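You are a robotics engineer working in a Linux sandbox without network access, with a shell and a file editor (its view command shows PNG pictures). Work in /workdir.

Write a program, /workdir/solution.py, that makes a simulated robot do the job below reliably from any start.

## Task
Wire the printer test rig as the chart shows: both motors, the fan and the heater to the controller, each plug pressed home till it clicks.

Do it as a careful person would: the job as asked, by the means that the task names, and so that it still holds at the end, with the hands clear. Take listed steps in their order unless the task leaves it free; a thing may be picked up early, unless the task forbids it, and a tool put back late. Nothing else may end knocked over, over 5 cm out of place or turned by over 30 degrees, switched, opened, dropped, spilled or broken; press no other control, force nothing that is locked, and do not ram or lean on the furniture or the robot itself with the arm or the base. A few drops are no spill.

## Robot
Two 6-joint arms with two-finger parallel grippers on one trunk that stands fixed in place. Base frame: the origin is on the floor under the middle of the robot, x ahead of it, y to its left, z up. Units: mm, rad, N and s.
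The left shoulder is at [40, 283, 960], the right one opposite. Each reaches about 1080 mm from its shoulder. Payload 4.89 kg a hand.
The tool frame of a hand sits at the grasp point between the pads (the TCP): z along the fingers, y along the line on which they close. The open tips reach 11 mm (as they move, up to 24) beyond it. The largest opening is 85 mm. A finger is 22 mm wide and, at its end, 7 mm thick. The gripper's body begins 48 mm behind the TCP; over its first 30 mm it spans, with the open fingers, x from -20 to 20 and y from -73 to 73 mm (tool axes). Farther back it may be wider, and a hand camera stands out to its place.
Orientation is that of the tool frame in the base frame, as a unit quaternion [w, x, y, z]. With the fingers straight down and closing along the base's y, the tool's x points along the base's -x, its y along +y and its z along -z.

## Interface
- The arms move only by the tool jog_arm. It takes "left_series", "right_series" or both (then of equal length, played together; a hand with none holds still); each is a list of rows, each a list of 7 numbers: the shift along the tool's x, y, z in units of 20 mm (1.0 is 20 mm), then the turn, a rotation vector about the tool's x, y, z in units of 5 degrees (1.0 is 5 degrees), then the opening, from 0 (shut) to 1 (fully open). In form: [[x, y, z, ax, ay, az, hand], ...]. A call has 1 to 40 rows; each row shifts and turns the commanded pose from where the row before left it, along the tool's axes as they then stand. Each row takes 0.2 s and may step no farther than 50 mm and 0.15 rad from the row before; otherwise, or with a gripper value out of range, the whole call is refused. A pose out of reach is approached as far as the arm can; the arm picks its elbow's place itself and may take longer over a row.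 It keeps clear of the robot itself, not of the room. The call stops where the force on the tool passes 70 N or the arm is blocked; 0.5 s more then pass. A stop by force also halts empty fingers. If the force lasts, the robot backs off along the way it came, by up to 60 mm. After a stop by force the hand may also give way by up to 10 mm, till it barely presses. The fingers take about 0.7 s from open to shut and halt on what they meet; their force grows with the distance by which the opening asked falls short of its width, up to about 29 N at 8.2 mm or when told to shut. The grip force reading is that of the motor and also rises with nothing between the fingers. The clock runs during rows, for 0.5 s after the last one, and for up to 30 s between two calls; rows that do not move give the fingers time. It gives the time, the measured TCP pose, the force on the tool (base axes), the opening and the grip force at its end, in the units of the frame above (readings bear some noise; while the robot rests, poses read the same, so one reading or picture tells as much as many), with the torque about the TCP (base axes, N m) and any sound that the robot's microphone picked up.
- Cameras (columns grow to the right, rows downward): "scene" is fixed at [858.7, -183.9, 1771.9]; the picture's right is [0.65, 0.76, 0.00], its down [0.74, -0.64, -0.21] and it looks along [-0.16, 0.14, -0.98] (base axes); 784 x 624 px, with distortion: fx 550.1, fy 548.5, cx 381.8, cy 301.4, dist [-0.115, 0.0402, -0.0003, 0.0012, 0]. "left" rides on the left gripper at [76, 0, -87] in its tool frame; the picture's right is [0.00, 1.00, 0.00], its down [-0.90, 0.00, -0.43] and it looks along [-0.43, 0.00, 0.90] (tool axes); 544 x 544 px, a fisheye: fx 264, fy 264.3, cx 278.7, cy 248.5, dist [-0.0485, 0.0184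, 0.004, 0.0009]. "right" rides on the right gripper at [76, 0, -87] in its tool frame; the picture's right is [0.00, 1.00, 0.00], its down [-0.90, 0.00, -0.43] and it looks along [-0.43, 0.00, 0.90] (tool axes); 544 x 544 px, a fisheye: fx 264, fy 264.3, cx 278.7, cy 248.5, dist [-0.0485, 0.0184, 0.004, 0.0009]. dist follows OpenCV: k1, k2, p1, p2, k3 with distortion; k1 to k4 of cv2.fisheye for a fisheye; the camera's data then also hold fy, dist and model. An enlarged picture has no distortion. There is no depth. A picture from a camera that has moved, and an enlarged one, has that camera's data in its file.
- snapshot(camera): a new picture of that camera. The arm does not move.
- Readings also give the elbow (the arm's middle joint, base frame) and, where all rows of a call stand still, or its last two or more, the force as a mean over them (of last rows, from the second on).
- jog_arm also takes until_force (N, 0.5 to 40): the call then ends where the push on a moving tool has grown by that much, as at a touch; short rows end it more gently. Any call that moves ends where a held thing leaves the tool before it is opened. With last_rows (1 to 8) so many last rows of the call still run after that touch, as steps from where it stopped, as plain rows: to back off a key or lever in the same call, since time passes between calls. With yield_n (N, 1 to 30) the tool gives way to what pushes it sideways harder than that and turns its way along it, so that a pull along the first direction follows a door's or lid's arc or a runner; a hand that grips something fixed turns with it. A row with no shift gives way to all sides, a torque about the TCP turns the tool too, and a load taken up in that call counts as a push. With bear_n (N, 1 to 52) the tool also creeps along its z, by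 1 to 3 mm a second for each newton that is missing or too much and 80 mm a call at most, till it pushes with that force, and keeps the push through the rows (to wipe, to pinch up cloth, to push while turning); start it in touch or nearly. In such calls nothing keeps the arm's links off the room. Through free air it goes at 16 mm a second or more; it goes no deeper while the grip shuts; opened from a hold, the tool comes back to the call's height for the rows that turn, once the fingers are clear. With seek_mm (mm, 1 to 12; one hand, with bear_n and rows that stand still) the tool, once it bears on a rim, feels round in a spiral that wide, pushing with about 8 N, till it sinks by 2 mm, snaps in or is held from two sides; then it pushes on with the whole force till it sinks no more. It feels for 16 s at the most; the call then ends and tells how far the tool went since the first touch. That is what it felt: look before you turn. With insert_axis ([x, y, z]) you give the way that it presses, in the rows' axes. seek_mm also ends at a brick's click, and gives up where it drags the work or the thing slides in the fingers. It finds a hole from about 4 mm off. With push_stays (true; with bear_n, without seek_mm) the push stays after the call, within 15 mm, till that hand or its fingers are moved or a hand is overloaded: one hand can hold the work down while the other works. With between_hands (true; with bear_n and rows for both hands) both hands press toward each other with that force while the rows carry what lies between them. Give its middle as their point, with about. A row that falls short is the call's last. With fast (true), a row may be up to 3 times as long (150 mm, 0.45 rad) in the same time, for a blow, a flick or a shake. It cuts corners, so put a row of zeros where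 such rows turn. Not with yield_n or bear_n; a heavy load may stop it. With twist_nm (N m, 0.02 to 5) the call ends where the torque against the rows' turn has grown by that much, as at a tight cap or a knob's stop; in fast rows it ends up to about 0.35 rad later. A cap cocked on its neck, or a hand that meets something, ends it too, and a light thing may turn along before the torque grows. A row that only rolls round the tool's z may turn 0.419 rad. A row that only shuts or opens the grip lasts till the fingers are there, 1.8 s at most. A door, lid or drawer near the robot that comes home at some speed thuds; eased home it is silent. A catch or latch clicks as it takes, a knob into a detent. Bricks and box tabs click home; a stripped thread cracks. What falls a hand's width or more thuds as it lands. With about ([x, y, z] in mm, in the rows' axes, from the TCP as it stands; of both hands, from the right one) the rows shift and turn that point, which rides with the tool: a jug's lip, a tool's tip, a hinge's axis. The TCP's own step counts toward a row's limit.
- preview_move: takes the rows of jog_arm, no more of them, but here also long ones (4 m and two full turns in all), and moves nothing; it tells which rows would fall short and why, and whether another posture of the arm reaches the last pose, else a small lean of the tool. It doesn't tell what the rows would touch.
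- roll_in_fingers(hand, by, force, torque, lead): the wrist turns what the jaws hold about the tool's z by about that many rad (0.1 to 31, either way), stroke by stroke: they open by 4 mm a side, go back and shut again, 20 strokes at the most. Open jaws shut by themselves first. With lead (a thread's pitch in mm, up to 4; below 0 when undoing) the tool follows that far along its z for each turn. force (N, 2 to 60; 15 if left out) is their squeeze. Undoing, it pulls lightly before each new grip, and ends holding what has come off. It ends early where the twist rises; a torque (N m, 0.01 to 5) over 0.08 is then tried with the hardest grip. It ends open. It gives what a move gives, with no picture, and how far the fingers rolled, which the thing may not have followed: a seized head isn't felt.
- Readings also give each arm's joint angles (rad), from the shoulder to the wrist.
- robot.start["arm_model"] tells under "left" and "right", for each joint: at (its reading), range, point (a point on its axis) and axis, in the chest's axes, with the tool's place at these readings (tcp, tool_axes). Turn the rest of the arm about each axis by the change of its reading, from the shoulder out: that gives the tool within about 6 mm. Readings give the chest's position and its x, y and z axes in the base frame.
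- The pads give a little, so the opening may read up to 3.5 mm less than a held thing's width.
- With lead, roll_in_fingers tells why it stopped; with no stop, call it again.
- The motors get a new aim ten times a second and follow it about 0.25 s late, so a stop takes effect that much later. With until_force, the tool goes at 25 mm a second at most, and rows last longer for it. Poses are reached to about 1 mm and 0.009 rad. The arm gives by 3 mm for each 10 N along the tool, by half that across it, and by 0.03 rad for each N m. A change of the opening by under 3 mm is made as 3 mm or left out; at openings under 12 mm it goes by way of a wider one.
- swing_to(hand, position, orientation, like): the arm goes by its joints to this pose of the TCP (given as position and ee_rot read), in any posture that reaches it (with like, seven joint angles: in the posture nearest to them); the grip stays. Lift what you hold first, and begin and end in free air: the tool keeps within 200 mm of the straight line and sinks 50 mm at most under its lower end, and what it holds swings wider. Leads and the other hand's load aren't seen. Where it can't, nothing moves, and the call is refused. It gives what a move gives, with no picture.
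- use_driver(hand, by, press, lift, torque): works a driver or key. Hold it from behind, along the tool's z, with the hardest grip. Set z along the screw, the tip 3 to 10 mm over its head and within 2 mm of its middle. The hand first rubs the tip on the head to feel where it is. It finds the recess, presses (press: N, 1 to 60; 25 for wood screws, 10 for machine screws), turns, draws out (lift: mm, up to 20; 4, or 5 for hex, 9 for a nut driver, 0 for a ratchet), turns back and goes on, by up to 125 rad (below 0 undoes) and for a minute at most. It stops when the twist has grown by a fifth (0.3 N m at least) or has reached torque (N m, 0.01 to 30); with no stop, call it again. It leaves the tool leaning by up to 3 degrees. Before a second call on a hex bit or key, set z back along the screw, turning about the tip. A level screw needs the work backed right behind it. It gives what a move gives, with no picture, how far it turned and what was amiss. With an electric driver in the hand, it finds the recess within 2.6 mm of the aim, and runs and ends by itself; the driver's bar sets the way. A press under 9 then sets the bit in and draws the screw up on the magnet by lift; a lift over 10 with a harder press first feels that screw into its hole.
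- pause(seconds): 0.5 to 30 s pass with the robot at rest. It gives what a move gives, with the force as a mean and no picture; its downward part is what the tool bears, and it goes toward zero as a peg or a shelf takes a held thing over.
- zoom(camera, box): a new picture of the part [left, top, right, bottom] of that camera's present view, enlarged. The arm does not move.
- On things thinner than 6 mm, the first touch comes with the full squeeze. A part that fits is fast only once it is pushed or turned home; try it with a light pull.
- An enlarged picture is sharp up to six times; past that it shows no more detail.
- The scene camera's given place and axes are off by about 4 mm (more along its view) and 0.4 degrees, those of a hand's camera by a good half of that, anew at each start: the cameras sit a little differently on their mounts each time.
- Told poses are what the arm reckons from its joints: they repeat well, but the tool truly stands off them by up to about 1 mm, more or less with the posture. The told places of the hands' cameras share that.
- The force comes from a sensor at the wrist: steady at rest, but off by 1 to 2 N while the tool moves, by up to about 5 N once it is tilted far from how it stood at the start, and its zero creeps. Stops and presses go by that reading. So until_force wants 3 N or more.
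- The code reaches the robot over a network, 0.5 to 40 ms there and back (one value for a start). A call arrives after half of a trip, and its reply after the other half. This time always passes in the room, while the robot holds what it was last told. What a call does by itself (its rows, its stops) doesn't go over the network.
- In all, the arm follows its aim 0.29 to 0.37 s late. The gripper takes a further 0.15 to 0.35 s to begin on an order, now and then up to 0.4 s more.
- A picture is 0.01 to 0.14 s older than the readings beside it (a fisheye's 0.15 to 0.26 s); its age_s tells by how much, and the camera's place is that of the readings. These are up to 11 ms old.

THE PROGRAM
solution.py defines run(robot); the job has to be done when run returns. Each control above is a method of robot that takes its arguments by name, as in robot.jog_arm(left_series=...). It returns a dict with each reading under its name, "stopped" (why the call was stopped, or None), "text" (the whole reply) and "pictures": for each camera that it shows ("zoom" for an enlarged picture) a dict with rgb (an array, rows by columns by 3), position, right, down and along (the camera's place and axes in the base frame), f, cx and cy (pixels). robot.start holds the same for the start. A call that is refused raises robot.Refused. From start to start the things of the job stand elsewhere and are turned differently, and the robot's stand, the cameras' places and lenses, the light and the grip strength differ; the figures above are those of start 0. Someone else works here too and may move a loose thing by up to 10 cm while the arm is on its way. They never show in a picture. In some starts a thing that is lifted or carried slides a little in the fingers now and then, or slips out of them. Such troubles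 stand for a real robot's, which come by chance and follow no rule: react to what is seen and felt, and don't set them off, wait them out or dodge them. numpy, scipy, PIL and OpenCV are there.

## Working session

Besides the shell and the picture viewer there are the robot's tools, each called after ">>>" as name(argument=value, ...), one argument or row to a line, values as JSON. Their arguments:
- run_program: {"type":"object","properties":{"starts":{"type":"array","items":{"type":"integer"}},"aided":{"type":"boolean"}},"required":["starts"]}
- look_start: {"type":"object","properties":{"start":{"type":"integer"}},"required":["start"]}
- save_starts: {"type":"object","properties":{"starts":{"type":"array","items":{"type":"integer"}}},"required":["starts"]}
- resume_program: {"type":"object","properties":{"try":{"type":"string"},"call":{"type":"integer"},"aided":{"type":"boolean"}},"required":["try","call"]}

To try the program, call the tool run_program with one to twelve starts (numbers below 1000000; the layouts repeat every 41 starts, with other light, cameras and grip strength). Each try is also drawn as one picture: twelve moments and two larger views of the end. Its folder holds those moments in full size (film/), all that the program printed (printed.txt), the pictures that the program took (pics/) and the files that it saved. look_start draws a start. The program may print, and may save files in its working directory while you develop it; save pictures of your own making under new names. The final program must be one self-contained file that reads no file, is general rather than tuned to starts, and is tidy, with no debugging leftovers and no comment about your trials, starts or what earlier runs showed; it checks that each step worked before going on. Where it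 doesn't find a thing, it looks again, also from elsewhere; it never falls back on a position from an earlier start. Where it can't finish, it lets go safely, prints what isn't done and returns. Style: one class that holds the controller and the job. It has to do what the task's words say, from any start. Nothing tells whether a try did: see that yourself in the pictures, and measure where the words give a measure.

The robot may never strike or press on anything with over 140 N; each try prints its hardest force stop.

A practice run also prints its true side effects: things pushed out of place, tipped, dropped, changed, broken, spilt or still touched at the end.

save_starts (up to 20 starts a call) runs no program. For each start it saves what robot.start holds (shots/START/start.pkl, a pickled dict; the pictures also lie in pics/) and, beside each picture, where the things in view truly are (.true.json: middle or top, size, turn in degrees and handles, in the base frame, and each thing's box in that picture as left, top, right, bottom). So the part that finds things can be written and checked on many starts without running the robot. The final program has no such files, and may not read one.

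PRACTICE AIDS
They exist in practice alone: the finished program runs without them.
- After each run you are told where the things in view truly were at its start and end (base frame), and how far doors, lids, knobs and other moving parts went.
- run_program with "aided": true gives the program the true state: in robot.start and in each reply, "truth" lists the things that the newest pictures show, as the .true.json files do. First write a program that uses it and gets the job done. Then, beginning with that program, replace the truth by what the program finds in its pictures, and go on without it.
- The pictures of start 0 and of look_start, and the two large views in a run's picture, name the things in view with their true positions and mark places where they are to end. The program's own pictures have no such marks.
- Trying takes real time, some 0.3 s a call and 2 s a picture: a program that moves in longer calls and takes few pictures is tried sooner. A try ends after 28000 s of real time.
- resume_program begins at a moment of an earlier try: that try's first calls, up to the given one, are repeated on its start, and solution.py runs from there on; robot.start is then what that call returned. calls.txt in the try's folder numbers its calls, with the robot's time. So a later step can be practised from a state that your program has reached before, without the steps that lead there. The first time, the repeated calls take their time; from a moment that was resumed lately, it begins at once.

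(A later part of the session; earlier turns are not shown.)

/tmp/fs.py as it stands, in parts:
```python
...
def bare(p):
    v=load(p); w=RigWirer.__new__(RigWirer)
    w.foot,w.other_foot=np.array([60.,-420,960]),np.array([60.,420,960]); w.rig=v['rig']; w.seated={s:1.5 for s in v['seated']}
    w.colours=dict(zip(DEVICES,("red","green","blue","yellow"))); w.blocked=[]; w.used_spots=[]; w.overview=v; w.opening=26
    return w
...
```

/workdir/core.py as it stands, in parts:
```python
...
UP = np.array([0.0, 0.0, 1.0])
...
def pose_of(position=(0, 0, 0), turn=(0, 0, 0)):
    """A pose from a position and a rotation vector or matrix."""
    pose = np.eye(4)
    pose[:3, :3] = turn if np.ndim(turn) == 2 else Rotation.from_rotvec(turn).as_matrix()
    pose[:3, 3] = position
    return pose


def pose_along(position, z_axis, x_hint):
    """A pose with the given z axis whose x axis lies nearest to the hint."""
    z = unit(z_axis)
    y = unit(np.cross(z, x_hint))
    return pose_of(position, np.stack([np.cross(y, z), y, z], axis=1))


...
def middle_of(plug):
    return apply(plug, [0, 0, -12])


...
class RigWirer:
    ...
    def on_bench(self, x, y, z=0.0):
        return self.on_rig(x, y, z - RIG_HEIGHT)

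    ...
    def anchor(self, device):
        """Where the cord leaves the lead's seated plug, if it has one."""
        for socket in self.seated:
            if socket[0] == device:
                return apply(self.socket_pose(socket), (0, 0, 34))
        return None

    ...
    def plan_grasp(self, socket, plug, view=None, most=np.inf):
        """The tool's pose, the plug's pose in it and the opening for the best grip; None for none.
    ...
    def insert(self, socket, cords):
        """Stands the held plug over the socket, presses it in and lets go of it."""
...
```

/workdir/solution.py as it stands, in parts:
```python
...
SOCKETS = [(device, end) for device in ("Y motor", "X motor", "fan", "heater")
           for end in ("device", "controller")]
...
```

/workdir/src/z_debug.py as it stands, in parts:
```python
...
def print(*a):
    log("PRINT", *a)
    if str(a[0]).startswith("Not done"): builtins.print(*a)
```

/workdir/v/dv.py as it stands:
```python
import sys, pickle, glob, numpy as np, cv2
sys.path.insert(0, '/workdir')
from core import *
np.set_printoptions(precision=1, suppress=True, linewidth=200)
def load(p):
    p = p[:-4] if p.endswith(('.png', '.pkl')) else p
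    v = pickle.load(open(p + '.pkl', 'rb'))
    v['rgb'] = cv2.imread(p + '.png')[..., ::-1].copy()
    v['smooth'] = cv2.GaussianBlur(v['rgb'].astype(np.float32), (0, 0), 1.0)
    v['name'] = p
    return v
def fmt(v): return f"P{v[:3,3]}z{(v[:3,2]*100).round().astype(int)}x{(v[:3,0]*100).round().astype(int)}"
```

View /workdir/runs/040_start133/film.png

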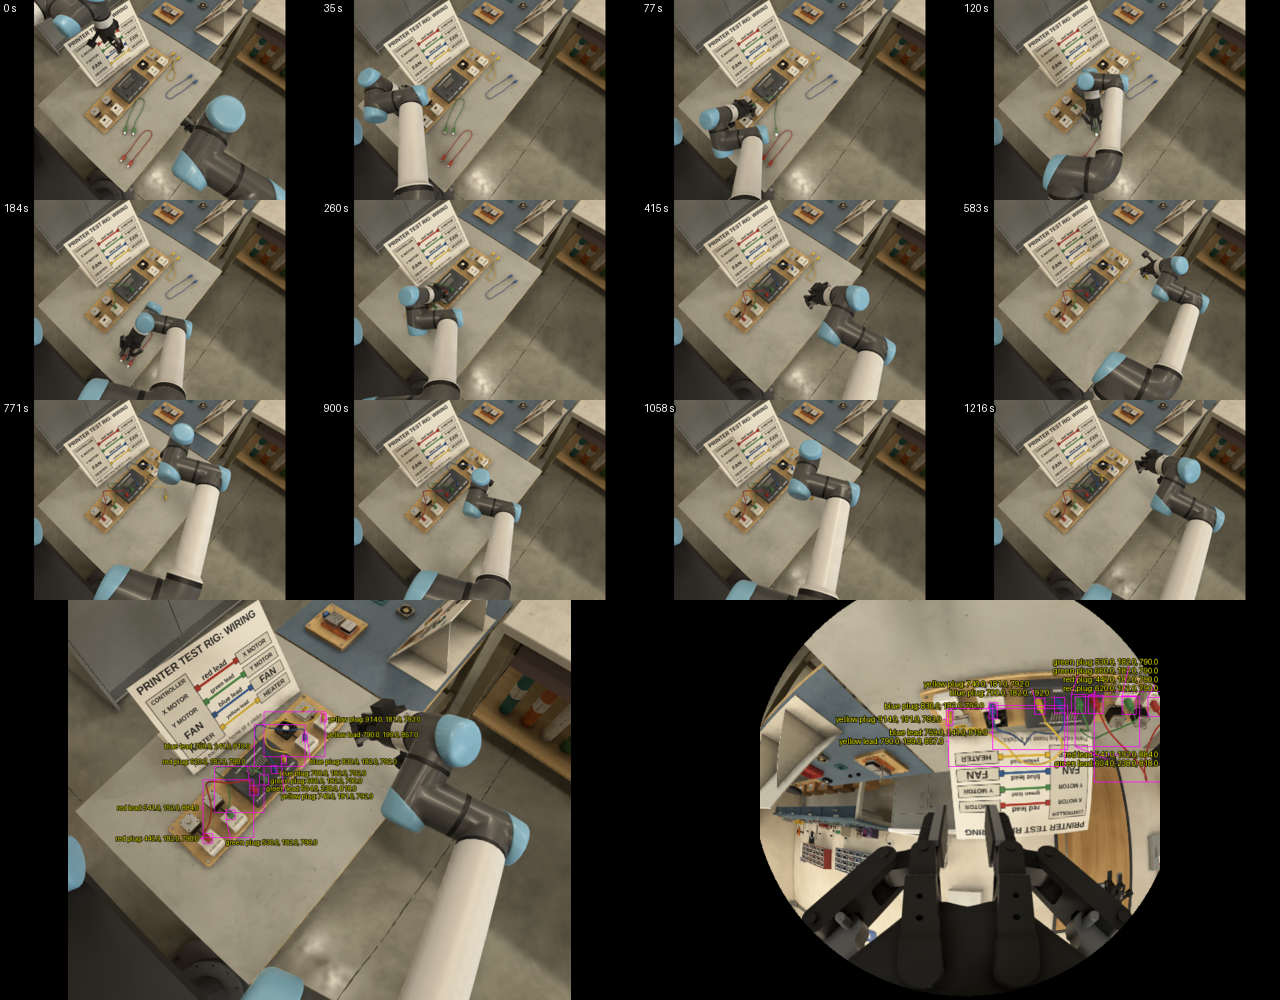

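```bash
cd /workdir && cat /tmp/pr.py; cat /tmp/rel.py; cat src/b_funcs.py | sed -n 150,276p; sed -n 1,110p src/a_head.py
```

```text
import sys,re,time,glob; sys.path.insert(0,'/tmp')
from fs import *
def P(s): return [(np.array(a.split(),float),np.array(re.findall(r'-?\d+',b),float)/100) for a,b in re.findall(r'P\[([^]]*)\]z\[([^]]*)\]',s)]
ang=lambda v: np.degrees(np.arctan2(v[1],v[0]))
for run in sys.argv[1:]:
    L=open(run+'/log.txt').read().split('\n')
    for i,l in enumerate(L):
        m=re.match(r'\s+pic (v\d+_fetch)',l)
        if m: ov=m[1]
        if l.startswith('> plan_relocation'):
            sock=tuple(re.match(r'> plan_relocation \[(.*?),(.*?)\]',l).groups()); p,z=P(l)[0]
            pics=[m[1] for x in L[i:i+16] if (m:=re.match(r'\s+pic (v\d+_plan_relocation)',x))]
            if len(pics)!=3: continue
            w=bare(run+'/d/'+ov); w.used_trails=[]; it=iter([load(run+'/d/'+x) for x in pics])
            w.aim=lambda *a: None; w.look=lambda *a: next(it)
            old=P(next(x for x in L[i:] if x.startswith(('< plan_relocation','! plan_relocation'))))
            t=time.time()
            try:
                o,pinch,lifted,way=w.plan_relocation(sock,pose_along(p,z,UP),None)
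                a=w.anchor(sock[0]); s=w.used_spots[-1]
                r=f"trail {w.used_trails[-1]:.0f} spot {apply(np.linalg.inv(w.rig),s)[:2].round()} dir {ang(way[1][:3,3]-way[2][:3,3]):.0f} out {ang(s-a) if a is not None else 0:.0f}"
            except Setback as e: r=str(e)
            print(run[5:],sock,f"rig {w.rig[:2,3].round()} old dir {ang(old[3][0]-old[4][0]) if old else 0:.0f} at {apply(np.linalg.inv(w.rig),old[4][0])[:2].round() if old else ''} | {r} {time.time()-t:.1f}s")
import sys,re,glob
sys.path.insert(0,'/workdir/v')
from dv import *
def P(s): return [(np.array(a.split(),float),np.array(re.findall(r'-?\d+',b),float)/100) for a,b in re.findall(r'P\[([^]]*)\]z\[([^]]*)\]',s)]
ang=lambda v: np.degrees(np.arctan2(v[1],v[0]))
wrap=lambda a:(a+180)%360-180
for run in sorted(glob.glob('runs/02[789]_*')+glob.glob('runs/03[0168]_*')+sys.argv[1:]):
    L=open(run+'/log.txt').read().split('\n')
    for i,l in enumerate(L):
        if l.startswith('> relocate'):
            sock=tuple(re.match(r'> relocate \[(.*?),(.*?)\]',l).groups()); before=P(l)[0]
        m=re.match(r'\s+pic (v\d+\S*)',l)
        if m: pic=m[1]
        if l.startswith('< plan_relocation'):
            ps=P(l)
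            if len(ps)<5: continue
            v=pickle.load(open(run+'/d/'+pic+'.pkl','rb')); rig=v['rig']
            d=ps[3][0]-ps[4][0]; trail=(np.hypot(*d[:2])-10)/0.2
            anchor=[apply(rig,(DEVICES[s[0]][s[1]],0,34)) for s in v['seated'] if s[0]==sock[0]]
            nxt=next((k for k in range(i,len(L)) if L[k].startswith('< measure')),None)
            why=next(x for x in L[i:] if x.startswith('! connect'))[19:45]
            if nxt is None or not P(L[nxt]): continue
            after=P(L[nxt])[0]
            res=next(x for x in L[nxt:] if x.startswith(('> take','> relocate')))[2:6]
            out=after[0]-anchor[0] if anchor else np.full(3,np.nan)
            print(run[5:].ljust(12),sock[0][:4],sock[1][:3],f'trail {trail:4.0f} before {ang(before[1]):5.0f} plan {ang(d):5.0f} got {ang(after[1]):5.0f} outward {ang(out):5.0f} dist {np.hypot(*out[:2]):4.0f} | want-out {wrap(ang(d)-ang(out)):5.0f} got-out {wrap(ang(after[1])-ang(out)):5.0f} err {wrap(ang(after[1])-ang(d)):5.0f}',apply(np.linalg.inv(rig),after[0])[:2].round(),res,'' if 'awkwardly' in why else why)
def find_sockets(view, sockets, reach):
    """How far some sockets, given as (pose, kind), lie off together; None if no rim shows."""
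    step, border = 0.15, 60
    grid = plane_grid(reach + border * step, reach + border * step, step)
    size = len(grid) - 2 * border
    total = np.zeros((size, size), np.float32)
    for pose, kind in sockets:
        grey = rectify(view, apply(pose, grid)).astype(np.float32).mean(2)
        slope_y, slope_x = np.gradient(cv2.GaussianBlur(np.log(grey + 15), (0, 0), 1.2))
        score = np.zeros_like(total)
        for x, y, normal_x, normal_y in socket_rim(kind):
            top, left = border + round(y / step), border + round(x / step)
            part = np.s_[top:top + size, left:left + size]
            score += np.sqrt(abs(slope_x[part] * normal_x + slope_y[part] * normal_y))
        score = cv2.GaussianBlur(score, (0, 0), 1) * (grey[border:-border, border:-border] > 0)
        total += score if len(sockets) == 1 else cv2.dilate(score, np.ones((15, 15)))
    row, column = np.unravel_index(total.argmax(), total.shape)
    if total.max() <= 1.6 * np.percentile(total, 25):
        return None
    return grid[row + border, column + border]


def find_bar(mask):
    """The middle and slope of the longest thin, nearly level stripe in a mask; None for none."""
    _, labels, stats, _ = cv2.connectedComponentsWithStats((mask > 0.4).astype(np.uint8))
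    for label in np.argsort(-stats[1:, cv2.CC_STAT_WIDTH]) + 1:
        rows, columns = np.nonzero(labels == label)
        if np.ptp(columns) > 30:
            line = np.polyfit(columns, rows, 1)
            if abs(line[0]) < 0.5 and np.std(rows - np.polyval(line, columns)) < 2.5:
                return columns.mean(), rows.mean(), line[0]
    return None


# The arm and its hand

def arm_pose(joints):
    """The tool's pose about the arm's foot, and the places of its elbow and wrist joints."""
    pan, lift, bend, pitch, swing, roll = joints
    out, side = heading(pan), heading(pan + np.pi / 2)
    elbow = UPPER_ARM * (np.sin(lift) * out + np.cos(lift) * UP)
    forearm_end = elbow + FOREARM * (np.sin(lift + bend) * out + np.cos(lift + bend) * UP)
    link = np.cos(lift + bend - pitch) * out - np.sin(lift + bend - pitch) * UP
    first = forearm_end + SIDE_STEP * side
    second = first + WRIST_LINK * link
    z = np.cos(swing) * side + np.sin(swing) * np.cross(side, link)
    x = -np.cos(roll) * link - np.sin(roll) * np.cross(z, link)
    return pose_along(second + HAND_LENGTH * z, z, x), (elbow, forearm_end, first, second)


def arm_joints(pose):
    """The joint angles for a tool pose about the arm's foot; None where it is near a limit."""
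    x, z = pose[:3, 0], pose[:3, 2]
    second = pose[:3, 3] - HAND_LENGTH * z
    distance = np.hypot(*second[:2])
    if distance < 2 * SIDE_STEP:
        return None
    pan = np.arctan2(second[1], second[0]) - np.arcsin(SIDE_STEP / distance)
    out, side = heading(pan), heading(pan + np.pi / 2)
    if abs(z @ side) > 0.96:
        return None
    link = unit(np.cross(z, side))
    end = second - WRIST_LINK * link
    cosine = (((end @ out) ** 2 + end[2] ** 2 - UPPER_ARM ** 2 - FOREARM ** 2)
              / (2 * UPPER_ARM * FOREARM))
    if not np.cos(2.78) < cosine < np.cos(0.2):
        return None
    bend = np.arccos(cosine)
    lift = (np.arctan2(end @ out, end[2])
            - np.arctan2(FOREARM * np.sin(bend), UPPER_ARM + FOREARM * cosine))
    pitch = lift + bend - np.arctan2(-link[2], link @ out)
    roll = np.arctan2(-x @ np.cross(z, link), -x @ link)
    if abs(roll) > 3.02 or not -1.1 < pitch < 4.7:
        return None
    return np.array([pan, lift, bend, pitch, np.arccos(z @ side), roll])


def hand_spheres(opening):
    """Spheres (x, y, z, radius) in the tool frame that cover the hand, with some room."""
    gap, spheres = opening / 2, []
    for side, edge in itertools.product((-1, 1), (-1, 1)):
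        spheres += [(edge * 9.5, side * (gap + y), z, 2.0)
                    for y in (1.5, 5.5) for z in (22.5, 14, 4, -12)]
        spheres += [(edge * 5, side * (gap + 11), z, 4.0) for z in (14.5, 4, -8)]
        spheres += [(edge * 8, side * (gap + 15 + share * (43 - gap)), -24 - 46 * share, 11.0)
                    for share in (0, 0.33, 0.67, 1)]
        spheres += [(edge * 9, side * 14, z, 14.0) for z in (-45, -65)]
        spheres += [(edge * 8 - 42, side * 12, z, 10.0) for z in (-88, -103, -118)]
    spheres += [(0, 0, z, 44.0) for z in range(-105, -280, -25)]
    return np.array(spheres + [(81, 0, -101, 23.0), (52, 0, -116, 14.0)])


def plug_in_tool(kind, slant, height):
    """Where a plug sits in the hand when it is taken from behind at a slant.

    The pads' lowest corners lie height over the plug's underside, and their foremost corners
    far enough behind its front face for it to seat.
    """
    tool = pose_of(turn=(0, -slant, 0))
    low = apply(tool, [-PAD_HALF_WIDTH, 0, PAD_REACH])[0]
    front = apply(tool, [PAD_HALF_WIDTH, 0, PAD_REACH])[2]
    tool[:3, 3] = (height - PLUGS[kind]["half"][0] - low, 0, -4.5 - front)
    return np.linalg.inv(tool)


def grips(kind):
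    """Ways to grip a lying plug, best first, as (cost, slant, skew, bank, height).

    The angles are in degrees: skew turns the fingers about the upright, bank about the plug.
    """
    best, heights = (31, (1.5, 3.0, 5.0)) if kind == "flat" else (35, (1.5, 3.0))
    return sorted((abs(slant - best) / 8 + abs(skew) / 2.5 + abs(bank) / 6 + height - 1.5,
                   slant, skew, bank, height)
                  for slant, skew, bank, height in itertools.product(
                      range(25, 56, 5), (0, -4, 4, -8, 8), (0, -3, 3, -6, 6), heights))


def leaning(direction, lean):
    """The hand turned with its camera toward a direction, the fingers leaning that way."""
    side = heading(direction)
    return pose_along((0, 0, 0), np.sin(lean) * side - np.cos(lean) * UP, side)


def tips_at(point, direction, lean):
    """The tool's pose with the pads' lowest edge at a point, the fingers leaning that way."""
    pose = leaning(direction, lean)
    return shifted(pose, point - apply(pose, (-PAD_HALF_WIDTH * np.sign(lean), 0, PAD_REACH)))
"""Wires the printer test rig with the right arm, guided by its hand camera.

Each plug is gripped on the bench from behind at a slant, stood upright over its socket
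and pressed in till it clicks. Units are mm, rad and N; a pose is a 4x4 matrix.

Rig frame: origin on the controller's top in the middle of the socket row, x along the row
toward the heater, y toward the chart, z up.
Plug frame: origin in the middle of the body's front face, z toward the tip, x along the
long side of a flat nose.
"""
import itertools

import cv2
import numpy as np
from scipy.ndimage import map_coordinates
from scipy.optimize import least_squares, minimize
from scipy.sparse.csgraph import dijkstra, minimum_spanning_tree
from scipy.spatial.distance import cdist
from scipy.spatial.transform import Rotation

UP = np.array([0.0, 0.0, 1.0])

# The arm and its hand; the stiffness along the tool is in N per mm.
UPPER_ARM, FOREARM, SIDE_STEP, WRIST_LINK, HAND_LENGTH = 425.0, 392.0, 134.0, 100.0, 242.0
FULL_OPENING, PAD_REACH, PAD_HALF_WIDTH = 85.0, 24.0, 11.0
CORD_OPENING, RELEASE_OPENING = 19.0, 26.0
STIFFNESS = 2.1

# The rig, in its own frame. The chart's rows run in the order of DEVICES.
BENCH_HEIGHT, BENCH_HALF_WIDTH, RIG_HEIGHT = 740.0, 425.0, 40.0
DEVICES = {
    "X motor": {"kind": "flat", "controller": -60.0, "device": -235.0},
    "Y motor": {"kind": "flat", "controller": -20.0, "device": -150.0},
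    "fan": {"kind": "round", "controller": 20.0, "device": 150.0},
    "heater": {"kind": "round", "controller": 60.0, "device": 235.0},
}
SOCKETS = [(device, end) for device in ("Y motor", "X motor", "fan", "heater")
           for end in ("device", "controller")]
RIG_BOXES = [
    ((-287, -42, -40), (287, 122, -29)),
    ((-84, -31, -40), (84, 96, 0)),
    ((-36, 30, 0), (36, 64, 12)),
    *(((x - 25, -31, -40), (x + 25, 21, 0)) for x in (-235, -150, 150, 235)),
    *(((x - 24, 48, -40), (x + 24, 100, 32)) for x in (-235, -150)),
    *(((x - 27, 46, -40), (x + 27, 102, 2)) for x in (150, 235)),
]
HOT_LABEL = [(x, y, z) for x in (212, 258) for y in (58, 90) for z in (-22, 2)]
CHART_FOOT, CHART_SLOPE, CHART_TOP = 140.0, 0.48, 240.0

# The plugs: half sizes of the body, the axis's height when lying, and lengths along the axis.
PLUGS = {
    "flat": {"half": (7.5, 8.0), "lying": 7.7, "body": 24.0, "nose": 13.0},
    "round": {"half": (6.06, 7.0), "lying": 6.1, "body": 24.0, "nose": 10.0},
}
CORD_LENGTH, CORD_RADIUS = 350.0, 1.8
# Heights over home under which a plug stands in its socket by itself, has latched and sits snug,
# and how far it may seem to rise afterwards.
INSIDE, LATCHED, SNUG, PLAY = 8.2, 2.2, 1.5, 1.0
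# Where to offer a plug, one after the other, as distance and direction from the socket's middle.
NUDGES = [(0, 0), (0, 0), (1.8, 0), (1.8, 180), (2, 90), (2, 270),
          (3.2, 45), (3.2, 225), (3.2, 135), (3.2, 315)]
# Full chroma, then ranges of hue in degrees with their least saturation, the bench being white.
COLOURS = {
    "red": (0.26, (-22, 18, 0.36)),
    "green": (0.16, (85, 165, 0.2)),
    "blue": (0.2, (205, 245, 0.27)),
    "yellow": (0.36, (41.5, 66, 0.45), (49, 70, 0.35)),
}


# Poses

def unit(vector):
    return np.asarray(vector, float) / np.linalg.norm(vector)


def pose_of(position=(0, 0, 0), turn=(0, 0, 0)):
    """A pose from a position and a rotation vector or matrix."""
    pose = np.eye(4)
    pose[:3, :3] = turn if np.ndim(turn) == 2 else Rotation.from_rotvec(turn).as_matrix()
    pose[:3, 3] = position
    return pose


def pose_along(position, z_axis, x_hint):
    """A pose with the given z axis whose x axis lies nearest to the hint."""
    z = unit(z_axis)
    y = unit(np.cross(z, x_hint))
    return pose_of(position, np.stack([np.cross(y, z), y, z], axis=1))


def shifted(pose, shift):
    return pose_of(shift) @ pose


def apply(pose, points):
    return np.asarray(points, float) @ pose[:3, :3].T + pose[:3, 3]


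def difference(start, end):
    """Shift and rotation vector from one pose to another, in the first one's axes."""
    step = np.linalg.inv(start) @ end
    return np.r_[step[:3, 3], Rotation.from_matrix(step[:3, :3]).as_rotvec()]


def heading(angle):
    return np.array([np.cos(angle), np.sin(angle), 0.0])


def turn_between(first, second):
```

```bash
cd /workdir && cat /tmp/fs.py; ls runs/040_start133/d | grep -E "fetch|plan_rel" | tail -30; python3 /tmp/rel.py | awk '$3=="con"' | tail -60
```

```text
import sys,time
sys.path.insert(0,'/workdir/v')
from dv import *
def bare(p):
    v=load(p); w=RigWirer.__new__(RigWirer)
    w.foot,w.other_foot=np.array([60.,-420,960]),np.array([60.,420,960]); w.rig=v['rig']; w.seated={s:1.5 for s in v['seated']}
    w.colours=dict(zip(DEVICES,("red","green","blue","yellow"))); w.blocked=[]; w.used_spots=[]; w.overview=v; w.opening=26
    return w
if __name__=='__main__':
    w=bare('runs/038_start89/d/v084_fetch'); s=('heater','controller'); a=w.anchor('heater')
    for y in (-120,-155,-190,-225,-260):
        row=[]
        for x in range(-80,361,40):
            ok=[]
            for ang in range(-180,1,10):
                plug=w.on_bench(x,y,7)@pose_of(turn=np.radians(ang)*UP)@pose_along((12,0,0),(1,0,0),UP)
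                if w.plan_grasp(s,plug): ok.append(ang)
            out=middle_of(plug)-a
            row.append(f"{x}:{min(ok,default=99)}/{np.degrees(np.arctan2(out[1],out[0])):.0f}/{np.hypot(*out[:2]):.0f}")
        print(y,' '.join(row))
v134_plan_relocation.pkl
v134_plan_relocation.png
v134_plan_relocation.truth
v136_fetch.pkl
v136_fetch.png
v136_fetch.truth
v138_plan_relocation.pkl
v138_plan_relocation.png
v138_plan_relocation.truth
v139_plan_relocation.pkl
v139_plan_relocation.png
v139_plan_relocation.truth
v140_plan_relocation.pkl
v140_plan_relocation.png
v140_plan_relocation.truth
v142_fetch.pkl
v142_fetch.png
v142_fetch.truth
v144_plan_relocation.pkl
v144_plan_relocation.png
v144_plan_relocation.truth
v145_plan_relocation.pkl
v145_plan_relocation.png
v145_plan_relocation.truth
v146_plan_relocation.pkl
v146_plan_relocation.png
v146_plan_relocation.truth
v148_fetch.pkl
v148_fetch.png
v148_fetch.truth
027_start10  heat con trail   65 before   -55 plan   -60 got   -81 outward  -107 dist  224 | want-out    47 got-out    26 err   -21 [ 168. -214.] take 
027_start6   heat con trail   40 before  -112 plan   -90 got  -119 outward  -120 dist  262 | want-out    30 got-out     0 err   -29 [ 105. -227.] take 
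028_start41  heat con trail   61 before   -15 plan   -30 got   -10 outward   -74 dist  217 | want-out    44 got-out    64 err    20 [ 294. -209.] take 
028_start45  fan con trail   85 before   -50 plan   -60 got   -63 outward   -76 dist  237 | want-out    16 got-out    13 err    -3 [ 207. -230.] take 
028_start48  fan con trail   49 before   -15 plan   -60 got   -81 outward   -86 dist  228 | want-out    26 got-out     5 err   -21 [ 164. -228.] take 
028_start48  heat con trail   53 before   -65 plan   -60 got   -59 outward   -76 dist  129 | want-out    16 got-out    17 err     1 [ 267. -125.] relo 
028_start48  heat con trail   72 before   -60 plan   -60 got   -91 outward  -141 dist  223 | want-out    81 got-out    50 err   -31 [  61. -140.] relo 
028_start48  heat con trail   99 before   -95 plan   -60 got   -50 outward  -112 dist  191 | want-out    52 got-out    61 err    10 [ 164. -178.] take 
028_start49  fan con trail   48 before   -63 plan   -60 got   -60 outward   -76 dist  237 | want-out    16 got-out    16 err    -0 [ 208. -230.] take 
028_start59  fan con trail  117 before   -25 plan   -60 got   -93 outward  -101 dist  238 | want-out    41 got-out     8 err   -33 [ 106. -233.] relo 
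028_start59  fan con trail   47 before   -90 plan   -90 got  -102 outward  -120 dist  229 | want-out    30 got-out    18 err   -12 [  37. -199.] take 
030_start43  heat con trail  119 before   -55 plan   180 got   -57 outward  -179 dist  175 | want-out    -1 got-out   122 err   123 [60. -4.] relo the fingers missed the cor
030_start43  heat con trail  187 before   -55 plan  -150 got   -62 outward  -178 dist  177 | want-out    28 got-out   116 err    88 [58. -5.] relo the arm was stopped: stopp
030_start43  heat con trail   75 before   -60 plan   180 got   -62 outward  -178 dist  177 | want-out    -2 got-out   116 err   118 [58. -5.] relo the fingers missed the cor
030_start43  heat con trail  183 before   -60 plan  -120 got   -77 outward  -117 dist  101 | want-out    -3 got-out    40 err    43 [189. -90.] take 
030_start43  heat con trail   86 before   -65 plan   -30 got   -60 outward   -92 dist   96 | want-out    62 got-out    32 err   -30 [231. -96.] take the arm was stopped: stopp
030_start47  heat con trail   42 before  -110 plan   -90 got   -62 outward  -112 dist  252 | want-out    22 got-out    50 err    28 [ 140. -233.] take 
030_start60  heat con trail  158 before    33 plan   -60 got     0 outward   -22 dist  117 | want-out   -38 got-out    22 err    60 [343. -44.] take the fingers missed the cor
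030_start82  fan con trail   42 before   -55 plan   -30 got   -18 outward   -50 dist  233 | want-out    20 got-out    33 err    13 [ 299. -179.] take 
030_start82  heat con trail   43 before    -2 plan   -30 got   -80 outward  -108 dist  184 | want-out    78 got-out    29 err   -49 [ 178. -175.] take 
030_start86  fan con trail   82 before   -50 plan   -60 got   -61 outward   -75 dist  235 | want-out    15 got-out    15 err    -1 [ 210. -227.] take 
030_start88  heat con trail   42 before  -110 plan   -90 got   -64 outward  -113 dist  255 | want-out    23 got-out    49 err    26 [ 135. -234.] take 
031_start47  heat con trail    0 before  -109 plan   -60 got   -66 outward   -99 dist  241 | want-out    39 got-out    33 err    -6 [ 197. -238.] take 
031_start82  fan con trail   42 before   -53 plan   -30 got    -9 outward   -50 dist  230 | want-out    20 got-out    41 err    21 [ 297. -177.] take 
031_start82  heat con trail   58 before    -8 plan   -30 got   -35 outward   -85 dist  229 | want-out    55 got-out    50 err    -5 [ 255. -228.] take 
038_start89  fan con trail  100 before   -13 plan   -60 got   -59 outward   -88 dist  222 | want-out    28 got-out    29 err     1 [ 159. -222.] take 
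038_start89  heat con trail   44 before   -73 plan   -60 got  -133 outward  -129 dist  249 | want-out    70 got-out    -3 err   -73 [  77. -192.] relo 
038_start89  heat con trail    0 before  -133 plan   -90 got  -139 outward  -137 dist  279 | want-out    47 got-out    -3 err   -49 [  32. -192.] relo 
038_start89  heat con trail    0 before  -139 plan   -90 got  -137 outward  -147 dist  283 | want-out    57 got-out    10 err   -47 [  -3. -153.] relo 
038_start89  heat con trail    0 before  -137 plan   -60 got  -121 outward  -135 dist  234 | want-out    74 got-out    14 err   -61 [  71. -167.] relo 
038_start89  heat con trail    0 before  -121 plan   -60 got  -106 outward  -125 dist  282 | want-out    65 got-out    18 err   -46 [  75. -232.] take 
038_start90  fan con trail   52 before   -50 plan   -30 got   -33 outward   -54 dist  237 | want-out    24 got-out    21 err    -3 [ 289. -192.] take 
038_start92  heat con trail    0 before  -130 plan   -60 got   -96 outward  -111 dist  214 | want-out    51 got-out    14 err   -36 [ 159. -200.] relo 
038_start92  heat con trail    0 before   -96 plan   -60 got   -87 outward  -119 dist  230 | want-out    59 got-out    33 err   -26 [ 122. -201.] take 
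```

```bash
cd /workdir && cat > /tmp/fs2.py <<'E'
import sys; sys.path.insert(0,'/tmp')
from fs import *
w=bare(sys.argv[1]); s=('heater','controller'); a=w.anchor('heater')
print(w.rig[:3,3])
for y in (-80,-120,-155,-190,-225,-260,-285):
    row=[]
    for x in range(-80,401,40):
        ok=[]
        for ang in range(-180,181,10):
            plug=w.on_bench(x,y,7)@pose_of(turn=np.radians(ang)*UP)@pose_along((12,0,0),(1,0,0),UP)
            if w.plan_grasp(s,plug): ok.append(ang)
        out=middle_of(plug)-a
        o=np.degrees(np.arctan2(out[1],out[0]))
        bad=[x for x in range(-180,181,10) if x not in ok]
        neg=[b for b in bad if b<=0]
        row.append(f"{x}:{max(neg,default=-999)+10}/{o:.0f}/{np.hypot(*out[:2]):.0f}")
    print(y,' '.join(row))
E
time python3 /tmp/fs2.py runs/040_start133/d/v148_fetch
```

```text
[680.2 181.3 780.4]
-80 -80:-40/-166/325 -40:-40/-164/286 0:-40/-161/248 40:-40/-158/211 80:-40/-153/174 120:-60/-145/140 160:-40/-133/110 200:-40/-114/87 240:-30/-86/80 280:-20/-61/92 320:0/-43/117 360:10/-33/148 400:10/-26/183
-120 -80:-989/-159/337 -40:-130/-156/300 0:-100/-153/264 40:-90/-148/229 80:-90/-142/196 120:-80/-134/166 160:-70/-122/142 200:-50/-106/125 240:-40/-88/120 280:-30/-69/128 320:-10/-55/147 360:10/-44/173 400:10/-36/204
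-155 -80:-989/-154/351 -40:-989/-151/316 0:-120/-147/282 40:-110/-142/249 80:-100/-135/219 120:-80/-127/193 160:-70/-116/172 200:-60/-103/159 240:-50/-88/155 280:-40/-74/161 320:-20/-61/177 360:0/-51/199 400:10/-43/226
-190 -80:-989/-149/368 -40:-989/-145/334 0:-140/-141/302 40:-120/-136/272 80:-100/-129/245 120:-90/-121/222 160:-80/-112/204 200:-70/-100/193 240:-60/-88/190 280:-40/-77/195 320:-30/-66/208 360:-10/-57/227 400:10/-49/252
-225 -80:-989/-144/387 -40:-989/-141/355 0:-989/-136/325 40:-130/-131/298 80:-110/-125/273 120:-100/-117/253 160:-90/-108/237 200:-80/-99/228 240:-70/-89/225 280:-50/-79/229 320:-40/-69/241 360:-20/-61/257 400:10/-54/279
-260 -80:-989/-140/408 -40:-989/-137/378 0:-989/-132/350 40:-989/-127/325 80:-120/-121/303 120:-110/-114/284 160:-100/-106/271 200:-80/-98/262 240:-70/-89/260 280:-60/-80/264 320:-40/-72/274 360:-30/-64/288 400:-10/-58/308
-285 -80:-989/-138/425 -40:-989/-134/396 0:-989/-130/369 40:-989/-124/345 80:-130/-119/324 120:-110/-112/307 160:-100/-105/295 200:-90/-97/287 240:-80/-89/285 280:-60/-81/289 320:-50/-73/297 360:-30/-66/311 400:-10/-60/329
real	0m46.939s
user	0m47.106s
sys	0m0.028s
```

```bash
cd /workdir && cat > /tmp/fs3.py <<'E'
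import sys; sys.path.insert(0,'/tmp')
from fs import *
import core
w=bare(sys.argv[1]); s=('heater','controller'); a=w.anchor('heater')
for top in (55,65,75):
  core.grips=lambda kind: [(0,sl,0,0,1.5) for sl in range(35,top+1,10)]
  print(top)
  for y in (-120,-155,-190,-225,-260):
    row=[]
    for x in range(-40,361,40):
        ok=[]
        for ang in range(-180,1,10):
            plug=w.on_bench(x,y,7)@pose_of(turn=np.radians(ang)*UP)@pose_along((12,0,0),(1,0,0),UP)
            if w.plan_grasp(s,plug): ok.append(ang)
        out=middle_of(plug)-a
        o=np.degrees(np.arctan2(out[1],out[0]))
        neg=[x for x in range(-180,1,10) if x not in ok]
        row.append(f"{x}:{max(neg,default=-199)+10}/{o:.0f}/{np.hypot(*out[:2]):.0f}")
    print(y,' '.join(row))
E
time python3 /tmp/fs3.py runs/040_start133/d/v148_fetch; grep -h -A1 "^< plan_grasp" runs/040_start133/log.txt | head -5; cat src/z_debug.py
```

```text
55
-120 -40:-60/-156/300 0:-60/-153/264 40:-60/-148/229 80:-70/-142/196 120:-60/-134/166 160:-50/-122/142 200:-40/-106/125 240:-30/-88/120 280:-10/-69/128 320:0/-55/147 360:10/-44/173
-155 -40:-189/-151/316 0:-110/-147/282 40:-90/-142/249 80:-80/-135/219 120:-70/-127/193 160:-60/-116/172 200:-50/-103/159 240:-40/-88/155 280:-20/-74/161 320:-10/-61/177 360:10/-51/199
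-190 -40:-189/-145/334 0:-130/-141/302 40:-100/-136/272 80:-90/-129/245 120:-80/-121/222 160:-70/-112/204 200:-50/-100/193 240:-40/-88/190 280:-30/-77/195 320:-20/-66/208 360:0/-57/227
-225 -40:-189/-141/355 0:-189/-136/325 40:-120/-131/298 80:-100/-125/273 120:-90/-117/253 160:-70/-108/237 200:-60/-99/228 240:-50/-89/225 280:-40/-79/229 320:-20/-69/241 360:-10/-61/257
-260 -40:-189/-137/378 0:-189/-132/350 40:-140/-127/325 80:-110/-121/303 120:-90/-114/284 160:-80/-106/271 200:-70/-98/262 240:-60/-89/260 280:-40/-80/264 320:-30/-72/274 360:-10/-64/288
65
-120 -40:-189/-156/300 0:-189/-153/264 40:-100/-148/229 80:-80/-142/196 120:-60/-134/166 160:-50/-122/142 200:-40/-106/125 240:-30/-88/120 280:-10/-69/128 320:0/-55/147 360:10/-44/173
-155 -40:-189/-151/316 0:-189/-147/282 40:-120/-142/249 80:-90/-135/219 120:-80/-127/193 160:-60/-116/172 200:-50/-103/159 240:-40/-88/155 280:-20/-74/161 320:-10/-61/177 360:10/-51/199
-190 -40:-189/-145/334 0:-189/-141/302 40:-189/-136/272 80:-110/-129/245 120:-90/-121/222 160:-70/-112/204 200:-50/-100/193 240:-40/-88/190 280:-30/-77/195 320:-20/-66/208 360:0/-57/227
-225 -40:-189/-141/355 0:-189/-136/325 40:-189/-131/298 80:-130/-125/273 120:-100/-117/253 160:-80/-108/237 200:-60/-99/228 240:-50/-89/225 280:-40/-79/229 320:-20/-69/241 360:-10/-61/257
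-260 -40:-189/-137/378 0:-189/-132/350 40:-189/-127/325 80:-189/-121/303 120:-110/-114/284 160:-90/-106/271 200:-70/-98/262 240:-60/-89/260 280:-40/-80/264 320:-30/-72/274 360:-10/-64/288
75
-120 -40:-189/-156/300 0:-189/-153/264 40:-100/-148/229 80:-80/-142/196 120:-60/-134/166 160:-50/-122/142 200:-40/-106/125 240:-30/-88/120 280:-10/-69/128 320:0/-55/147 360:10/-44/173
-155 -40:-189/-151/316 0:-189/-147/282 40:-120/-142/249 80:-90/-135/219 120:-80/-127/193 160:-60/-116/172 200:-50/-103/159 240:-40/-88/155 280:-20/-74/161 320:-10/-61/177 360:10/-51/199
-190 -40:-189/-145/334 0:-189/-141/302 40:-189/-136/272 80:-110/-129/245 120:-90/-121/222 160:-70/-112/204 200:-50/-100/193 240:-40/-88/190 280:-30/-77/195 320:-20/-66/208 360:0/-57/227
-225 -40:-189/-141/355 0:-189/-136/325 40:-189/-131/298 80:-130/-125/273 120:-100/-117/253 160:-80/-108/237 200:-60/-99/228 240:-50/-89/225 280:-40/-79/229 320:-20/-69/241 360:-10/-61/257
-260 -40:-189/-137/378 0:-189/-132/350 40:-189/-127/325 80:-189/-121/303 120:-110/-114/284 160:-90/-106/271 200:-70/-98/262 240:-60/-89/260 280:-40/-80/264 320:-30/-72/274 360:-10/-64/288
< plan_grasp [P[496.   79.8 764.9]z[-70 -43 -57]x[-45 -36  82],P[ 3.7  0.  34.6]z[57  0 82]x[ 82   0 -57],23.00]
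> take Y motor P[470.2  63.5 748.1]z[-83 -56   0]x[  0   0 100] [P[496.   79.8 764.9]z[-70 -43 -57]x[-45 -36  82],P[ 3.7  0.  34.6]z[57  0 82]x[ 82   0 -57],23.00] #38
--
< plan_grasp [P[523.7  34.8 763.7]z[-61 -62 -50]x[-35 -36  87],P[ 1.9  0.  34.4]z[50  0 87]x[ 87   0 -50],23.00]
> take Y motor P[502.1  12.8 748.2]z[-70 -71   0]x[  0   0 100] [P[523.7  34.8 763.7]z[-61 -62 -50]x[-35 -36  87],P[ 1.9  0.  34.4]z[50  0 87]x[ 87   0 -50],23.00] #79


import pickle, time, os, functools, builtins, traceback
np.set_printoptions(precision=1, suppress=True, linewidth=200)
LOG = open("log.txt", "w")
def log(*a): builtins.print(*a, file=LOG, flush=True)
def fmt(v):
    if isinstance(v, np.ndarray) and v.shape == (4, 4): return f"P{v[:3,3]}z{(v[:3,2]*100).round().astype(int)}x{(v[:3,0]*100).round().astype(int)}"
    if isinstance(v, dict): return "{..}"
    if isinstance(v, (list, tuple)): return "[" + ",".join(fmt(a) for a in v[:5]) + "]"
    if isinstance(v, (float, np.floating)): return f"{v:.2f}"
    return str(v)
STATE = {"n": 0, "pic": 0, "ctx": ""}
def traced(owner, name, args=True):
    f = getattr(owner, name) if owner else globals()[name]
    @functools.wraps(f)
    def g(*a, **k):
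        if owner:
            old = STATE["ctx"]; STATE["ctx"] = name
            if name != "plan_grasp": log(f"> {name}", *(fmt(x) for x in a[1:] if not (isinstance(x, np.ndarray) and x.shape != (4, 4))), f"#{STATE['n']}")
        try: r = f(*a, **k)
        except Exception as e:
            log(f"! {name} {e!r}"); raise
        finally:
            if owner: STATE["ctx"] = old
        if name == "cords_on": log("< cords_on", int(np.sum(abs(r[1]).max(1) < 11)), int(np.sum(abs(r[0]).max(1) < 11)))
        elif name == "plan_grasp" and len(a) < 4: pass
        elif r is not None or not owner: log(f"< {name}", fmt(r))
        return r
    if owner: setattr(owner, name, g)
    else: globals()[name] = g
for n in TRACE_METHODS.split() if (TRACE_METHODS := "locate_rig read_chart draw_clear measure plan_grasp take check_hold insert connect relocate lay_down press press_from_behind pull_out let_go standing_height recover way_in plan_relocation cords_on fetch twist_in") else []:
    if hasattr(RigWirer, n): traced(RigWirer, n)
for n in "find_rig fit_plug fit_held finger_room".split():
    if n in globals(): traced(None, n)
_call = RigWirer.call
def call(self, control, **k):
    r = _call(self, control, **k); STATE["n"] += 1
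    if control != "pause":
        ex = [l[:110] for l in self.reading["text"].split("\n") if not l.startswith(("clock", "left_", "right_", "chest", "right joints", "left joints"))]
        log("   ", STATE["n"], f"t{self.reading['clock']}", fmt(self.tool()), "F", self.force(), "w", self.reading["right_gripper_width"], self.reading["right_grasp_force"], {a: b for a, b in k.items() if "series" not in a and a != "insert_axis"} or "", *ex)
    return r
RigWirer.call = call
_view = RigWirer.view_of
def view_of(self, picture, error):
    v = _view(self, picture, error); STATE["n"] += 1; STATE["pic"] += 1
    name = f"v{STATE['pic']:03d}_{STATE['ctx']}"
    os.makedirs("d", exist_ok=True)
    ok, jpg = cv2.imencode(".png", v["rgb"][..., ::-1]); open(f"d/{name}.png", "wb").write(jpg.tobytes())
    pickle.dump(dict({a: b for a, b in v.items() if a not in ("smooth", "rgb")}, tool=self.tool(), rig=self.rig, seated=set(self.seated), width=self.reading["right_gripper_width"]), open(f"d/{name}.pkl", "wb"))
    tr = STATE.get("truth") or []
    log("    pic", name)
    if tr and STATE["ctx"] in ("check_hold", "take"):
        inv = np.linalg.inv(self.tool())
        for t in tr:
            if "plug" in t["name"] and np.linalg.norm(apply(inv, t["centre"])) < 60:
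                log("      truth in tool", t["name"], apply(inv, t["centre"]), t.get("yaw"), t.get("tilt"), t["centre"])
    pickle.dump(tr, open(f"d/{name}.truth", "wb"))
    return v
RigWirer.view_of = view_of
_adjust = RigWirer.adjust
def adjust(self, s):
    m = _adjust(self, s); log("    adjust", fmt(self.rig), self.mount_error[:3, 3], np.degrees(difference(np.eye(4), self.mount_error)[3:]) * 10, m); return m
RigWirer.adjust = adjust
class Spy:
    def __init__(self, robot): self._r = robot
    def __getattr__(self, n):
        a = getattr(self._r, n)
        if n not in ("zoom", "snapshot"): return a
        def g(**k):
            r = a(**k); t = r.get("truth")
            STATE["truth"] = t.get("things", t) if isinstance(t, dict) else t
            return r
        return g
_run = run
def run(robot):
    t = time.time()
    try: _run(Spy(robot))
    except Exception as e:
        log(traceback.format_exc()); builtins.print("CRASH", repr(e)[:200])
    finally: log("real", round(time.time() - t), "cpu", round(time.process_time()))
def print(*a):
    log("PRINT", *a)
    if str(a[0]).startswith("Not done"): builtins.print(*a)
real	0m5.478s
user	0m5.626s
sys	0m0.044s
```

```bash
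cd /workdir && cat v/ins.py; cat build.sh; ./build.sh; cat >> solution.py <<'E'
_grips = grips
def grips(kind):
    if kind == "flat": return _grips(kind)
    return sorted((c + (0 if s == 65 else 3), s, sk, b, h) for c, s, sk, b, h in [(c, 65 if s == 35 else s, sk, b, h) for c, s, sk, b, h in _grips(kind)])
SOCKETS[:] = SOCKETS[4:]
E
```

```text
import sys,re
# one line per attempt
for d in sys.argv[1:]:
    print('==',d)
    L=open(d+'/log.txt').read().split('\n'); cur=None; out=[]; ctx=''; hs=[]; pic=''
    for l in L:
        if l.startswith('> connect'):
            if cur: print(cur,' '.join(out))
            cur=re.sub(r'[\[\]]| motor|troller|ice','',l[10:]); out=[]
        m=re.search(r'pic v(\d+)',l)
        if m: pic=m.group(1)
        m=re.match(r'< cords_on (\d+)',l)
        for k in ('sweep','relocate','lay_down','press_from_behind','pull_out'):
            if l.startswith('> '+k): out.append(k.upper()+'#'+l.split('#')[-1])
        if l.startswith('< way_in') and '],[' in l: out.append('SWEEP@'+pic)
        if l.startswith('> measure'): out.append('m')
        if l.startswith('< twist_in'): out.append('tw'+l[11])
        if 'until_force\': 4} stopped' in l and ctx=='let_go': out.append('HOOK')
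        if l.startswith('> '): ctx=l.split()[1]
        if l.startswith('> take'): out.append('take')
        m=re.match(r'< fit_held .*,([-\d.]+),([-\d.]+)\]',l)
        if m: out.append(f"h{pic}:{m.group(2)[1:]}"+('x' if float(m.group(1))>1.5 else ''))
        m=re.match(r'< press (\w+)',l)
        if m: out.append('in' if m.group(1)=='True' else 'RIM')
        m=re.match(r'< standing_height (\S+)',l)
        if m: out.append('sh'+m.group(1)[:4])
        m=re.search(r'heard: (\w+)',l)
        if m: out.append(m.group(1).upper() if m.group(1)!='snap' else '*')
        if l.startswith('! connect'): out.append('!'+l[18:100])
        if l.startswith('real'): out.append(l)
    print(cur,' '.join(out))
#!/bin/bash
cd /workdir
cat src/a_head.py src/b_funcs.py src/c_class.py > core.py
if [ "$1" = final ]; then cp core.py solution.py; else cat core.py src/z_debug.py > solution.py; fi
python3 -m py_compile solution.py
```

>>> run_program(
  starts=[127],
  aided=true,
)

```text
start 127: the program ran to its end; ended at 450 s after 290 calls; force stops 0; side effects: none; picture: runs/041_start127/film.png
truly, at the start (base frame, mm): red lead middle [494.0, -182.0, 743.0]; red plug middle [382.0, -176.0, 747.0], turned -15.0 degrees; red plug middle [392.0, -133.0, 747.0], turned -5.0 degrees; green lead middle [373.0, -85.0, 743.0]; green plug middle [264.0, -52.0, 747.0], turned -36.0 degrees; green plug middle [286.0, -14.0, 747.0], turned -21.0 degrees; blue lead middle [852.0, -114.0, 742.0]; blue plug middle [950.0, -167.0, 746.0], turned 121.0 degrees; blue plug middle [963.0, -125.0, 746.0], turned 168.0 degrees; yellow lead middle [761.0, -38.0, 742.0]; yellow plug middle [867.0, -74.0, 746.0], turned -171.0 degrees; yellow plug middle [872.0, -30.0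, 746.0], turned 167.0 degrees; wiring chart middle [631.0, 337.0, 873.0], turned 3.0 degrees
truly, at the end (base frame, mm): red lead middle [494.0, -182.0, 743.0]; red plug middle [382.0, -176.0, 747.0], turned -15.0 degrees; red plug middle [392.0, -133.0, 747.0], turned -5.0 degrees; green lead middle [373.0, -85.0, 743.0]; green plug middle [264.0, -52.0, 747.0], turned -36.0 degrees; green plug middle [286.0, -14.0, 747.0], turned -21.0 degrees; blue lead middle [852.0, -114.0, 742.0]; blue plug middle [950.0, -167.0, 746.0], turned 121.0 degrees; blue plug middle [963.0, -125.0, 746.0], turned 168.0 degrees; yellow lead middle [761.0, -38.0, 742.0]; yellow plug middle [867.0, -74.0, 746.0], turned -171.0 degrees; yellow plug middle [872.0, -30.0, 746.0], turned 167.0 degrees
Not done: the fan lead is not plugged in at its device end.
Not done: the fan lead is not plugged in at its controller end.
Not done: the heater lead is not plugged in at its device end.
Not done: the heater lead is not plugged in at its controller end.
```

```bash
cd /workdir && python3 v/ins.py runs/041_*; grep -n -A14 "^> take" runs/041_start127/log.txt | head -50
```

```text
== runs/041_start127
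None real 304 cpu 17
```

```bash
cd /workdir && grep -v "^    [0-9]" runs/041_start127/log.txt | cut -c1-220 | head -70
```

```text
> locate_rig #1
    pic v001_locate_rig
< find_rig [0.91,P[630.   72.5 780. ]z[  0   0 100]x[100   0   0]]
    pic v002_locate_rig
    adjust P[629.6  82.2 780. ]z[  0   0 100]x[100   0   0] [-0.1  0.   0. ] [-0. -0. -0.] [0.]
    pic v003_locate_rig
    adjust P[630.6  81.5 780.1]z[  0   0 100]x[100   0   0] [-0.5  0.8  0.3] [-0.4 -0.3 -0.1] [0. 0.]
    pic v004_locate_rig
    adjust P[630.4  81.7 780.9]z[  0   0 100]x[100   0   0] [-0.5  1.1  0. ] [-0.2 -0.1 -0.2] [0.1 0.  0.1 0.1]
    pic v005_locate_rig
    adjust P[630.5  81.8 780.8]z[  0   0 100]x[100   0   0] [-0.4  1.3 -0.4] [-0.2 -0.4  0.2] [0.1 0.1 0.  0.1 0.1 0.1]
    pic v006_locate_rig
    adjust P[630.6  81.7 780.6]z[  0   0 100]x[100   0   0] [-0.2  1.4 -0.4] [ 0.  -0.7  0.2] [0.2 0.2 0.1 0.1 0.1 0.  0.2 0.1]
    pic v007_locate_rig
    adjust P[630.6  81.7 780.6]z[  0   0 100]x[100   0   0] [-0.2  1.4 -0.4] [ 0.  -0.7  0.2] [0.2 0.2 0.1 0.1 0.1 0.  0.2 0.1]
    pic v008_locate_rig
    adjust P[630.6  81.7 780.6]z[  0   0 100]x[100   0   0] [-0.2  1.4 -0.4] [ 0.  -0.7  0.2] [0.2 0.2 0.1 0.1 0.1 0.  0.2 0.1]
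    pic v009_locate_rig
< find_rig [0.81,P[630.  85. 780.]z[  0   0 100]x[100   0   0]]
    pic v010_locate_rig
    adjust P[629.3  82.4 780. ]z[  0   0 100]x[100   0   0] [0. 0. 0.] [-0.  0.  0.] [0.]
    pic v011_locate_rig
    adjust P[630.6  81.6 780. ]z[  0   0 100]x[100   0   0] [-0.5  0.9  0.3] [-0.5 -0.3 -0.1] [0. 0.]
    pic v012_locate_rig
    adjust P[630.5  81.7 780.4]z[  0   0 100]x[100   0   0] [-0.4  1.1  0.2] [-0.4 -0.3 -0.1] [0.1 0.  0.  0. ]
    pic v013_locate_rig
    adjust P[630.6  81.7 780.6]z[  0   0 100]x[100   0   0] [-0.4  1.2 -0.3] [-0.4 -0.4  0. ] [0.1 0.  0.  0.  0.1 0.1]
    pic v014_locate_rig
    adjust P[630.6  81.7 780.5]z[  0   0 100]x[100   0   0] [-0.2  1.3 -0.3] [-0.2 -0.8 -0.1] [0.1 0.1 0.1 0.1 0.1 0.1 0.2 0.2]
    pic v015_locate_rig
    adjust P[630.6  81.7 780.5]z[  0   0 100]x[100   0   0] [-0.2  1.3 -0.3] [-0.2 -0.8 -0.1] [0.1 0.1 0.1 0.1 0.1 0.1 0.2 0.2]
    pic v016_locate_rig
    adjust P[630.6  81.7 780.5]z[  0   0 100]x[100   0   0] [-0.2  1.3 -0.3] [-0.2 -0.8 -0.1] [0.1 0.1 0.1 0.1 0.1 0.1 0.2 0.2]
    pic v017_locate_rig
< find_rig [0.95,P[630.   67.5 780. ]z[  0   0 100]x[100   0   0]]
    pic v018_locate_rig
    adjust P[629.3  82.4 780. ]z[  0   0 100]x[100   0   0] [-0.1  0.   0. ] [-0.  -0.1 -0. ] [0.]
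    pic v019_locate_rig
    adjust P[630.7  81.9 780.1]z[  0   0 100]x[100   0   0] [-0.5  1.   0.3] [-0.5 -0.3 -0.1] [0. 0.]
    pic v020_locate_rig
    adjust P[630.5  81.9 780.2]z[  0   0 100]x[100   0   0] [-0.3  0.9  0.4] [-0.5 -0.4 -0.1] [0.1 0.1 0.  0. ]
    pic v021_locate_rig
    adjust P[630.6  81.9 780.5]z[  0   0 100]x[100   0   0] [-0.3  1.  -0.1] [-0.6 -0.7  0.1] [0.1 0.  0.  0.1 0.1 0.1]
    pic v022_locate_rig
    adjust P[630.6  81.8 780.7]z[  0   0 100]x[100   0   0] [-0.1  0.9 -0.1] [-0.9 -1.1  0.2] [0.2 0.1 0.1 0.  0.  0.1 0.2 0.1]
    pic v023_locate_rig
    adjust P[630.6  81.8 780.7]z[  0   0 100]x[100   0   0] [-0.1  0.9 -0.1] [-0.9 -1.1  0.2] [0.2 0.1 0.1 0.  0.  0.1 0.2 0.1]
    pic v024_locate_rig
    adjust P[630.6  81.8 780.7]z[  0   0 100]x[100   0   0] [-0.1  0.9 -0.1] [-0.9 -1.1  0.2] [0.2 0.1 0.1 0.  0.  0.1 0.2 0.1]
    pic v025_locate_rig
< find_rig [0.87,P[637.5  77.5 780. ]z[  0   0 100]x[100   0   0]]
    pic v026_locate_rig
    adjust P[629.7  82.5 780. ]z[  0   0 100]x[100   0   0] [-0.   0.1  0. ] [-0. -0. -0.] [0.]
    pic v027_locate_rig
    adjust P[630.8  81.7 780. ]z[  0   0 100]x[100   0   0] [-0.6  0.9  0.3] [-0.5 -0.4 -0.1] [0. 0.]
    pic v028_locate_rig
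    adjust P[630.6  81.8 780.6]z[  0   0 100]x[100   0   0] [-0.4  1.   0.2] [-0.3 -0.5 -0.2] [0.1 0.1 0.  0.1]
    pic v029_locate_rig
    adjust P[631.2  81.8 791. ]z[  0   0 100]x[ 99 -13   0] [-6.1  3.  -6.1] [-1.  -2.2 47.7] [1.2 0.3 0.4 1.5 7.9 0.4]
    pic v030_locate_rig
    adjust P[632.1  83.2 782.9]z[  0   0 100]x[ 99 -13   0] [-5.6  4.6 -3.9] [ 1.9 -0.6 41.3] [0.5 0.5 1.3 1.  9.5 4.9 1.1 3.5]
    pic v031_locate_rig
    adjust P[632.2  83.3 782.5]z[  0   0 100]x[ 99 -13   0] [-5.4  4.6 -3.8] [ 1.9 -0.6 39.7] [0.5 0.6 1.3 1.2 9.7 5.1 1.  3.4]
    pic v032_locate_rig
    adjust P[632.2  83.3 782.5]z[  0   0 100]x[ 99 -13   0] [-5.4  4.5 -3.8] [ 1.9 -0.6 39.6] [0.5 0.6 1.3 1.2 9.7 5.1 1.  3.4]
! locate_rig Setback('the rig is not to be found')
PRINT setting up: the rig is not to be found
> recover None #95
> locate_rig #97
    pic v033_locate_rig
```

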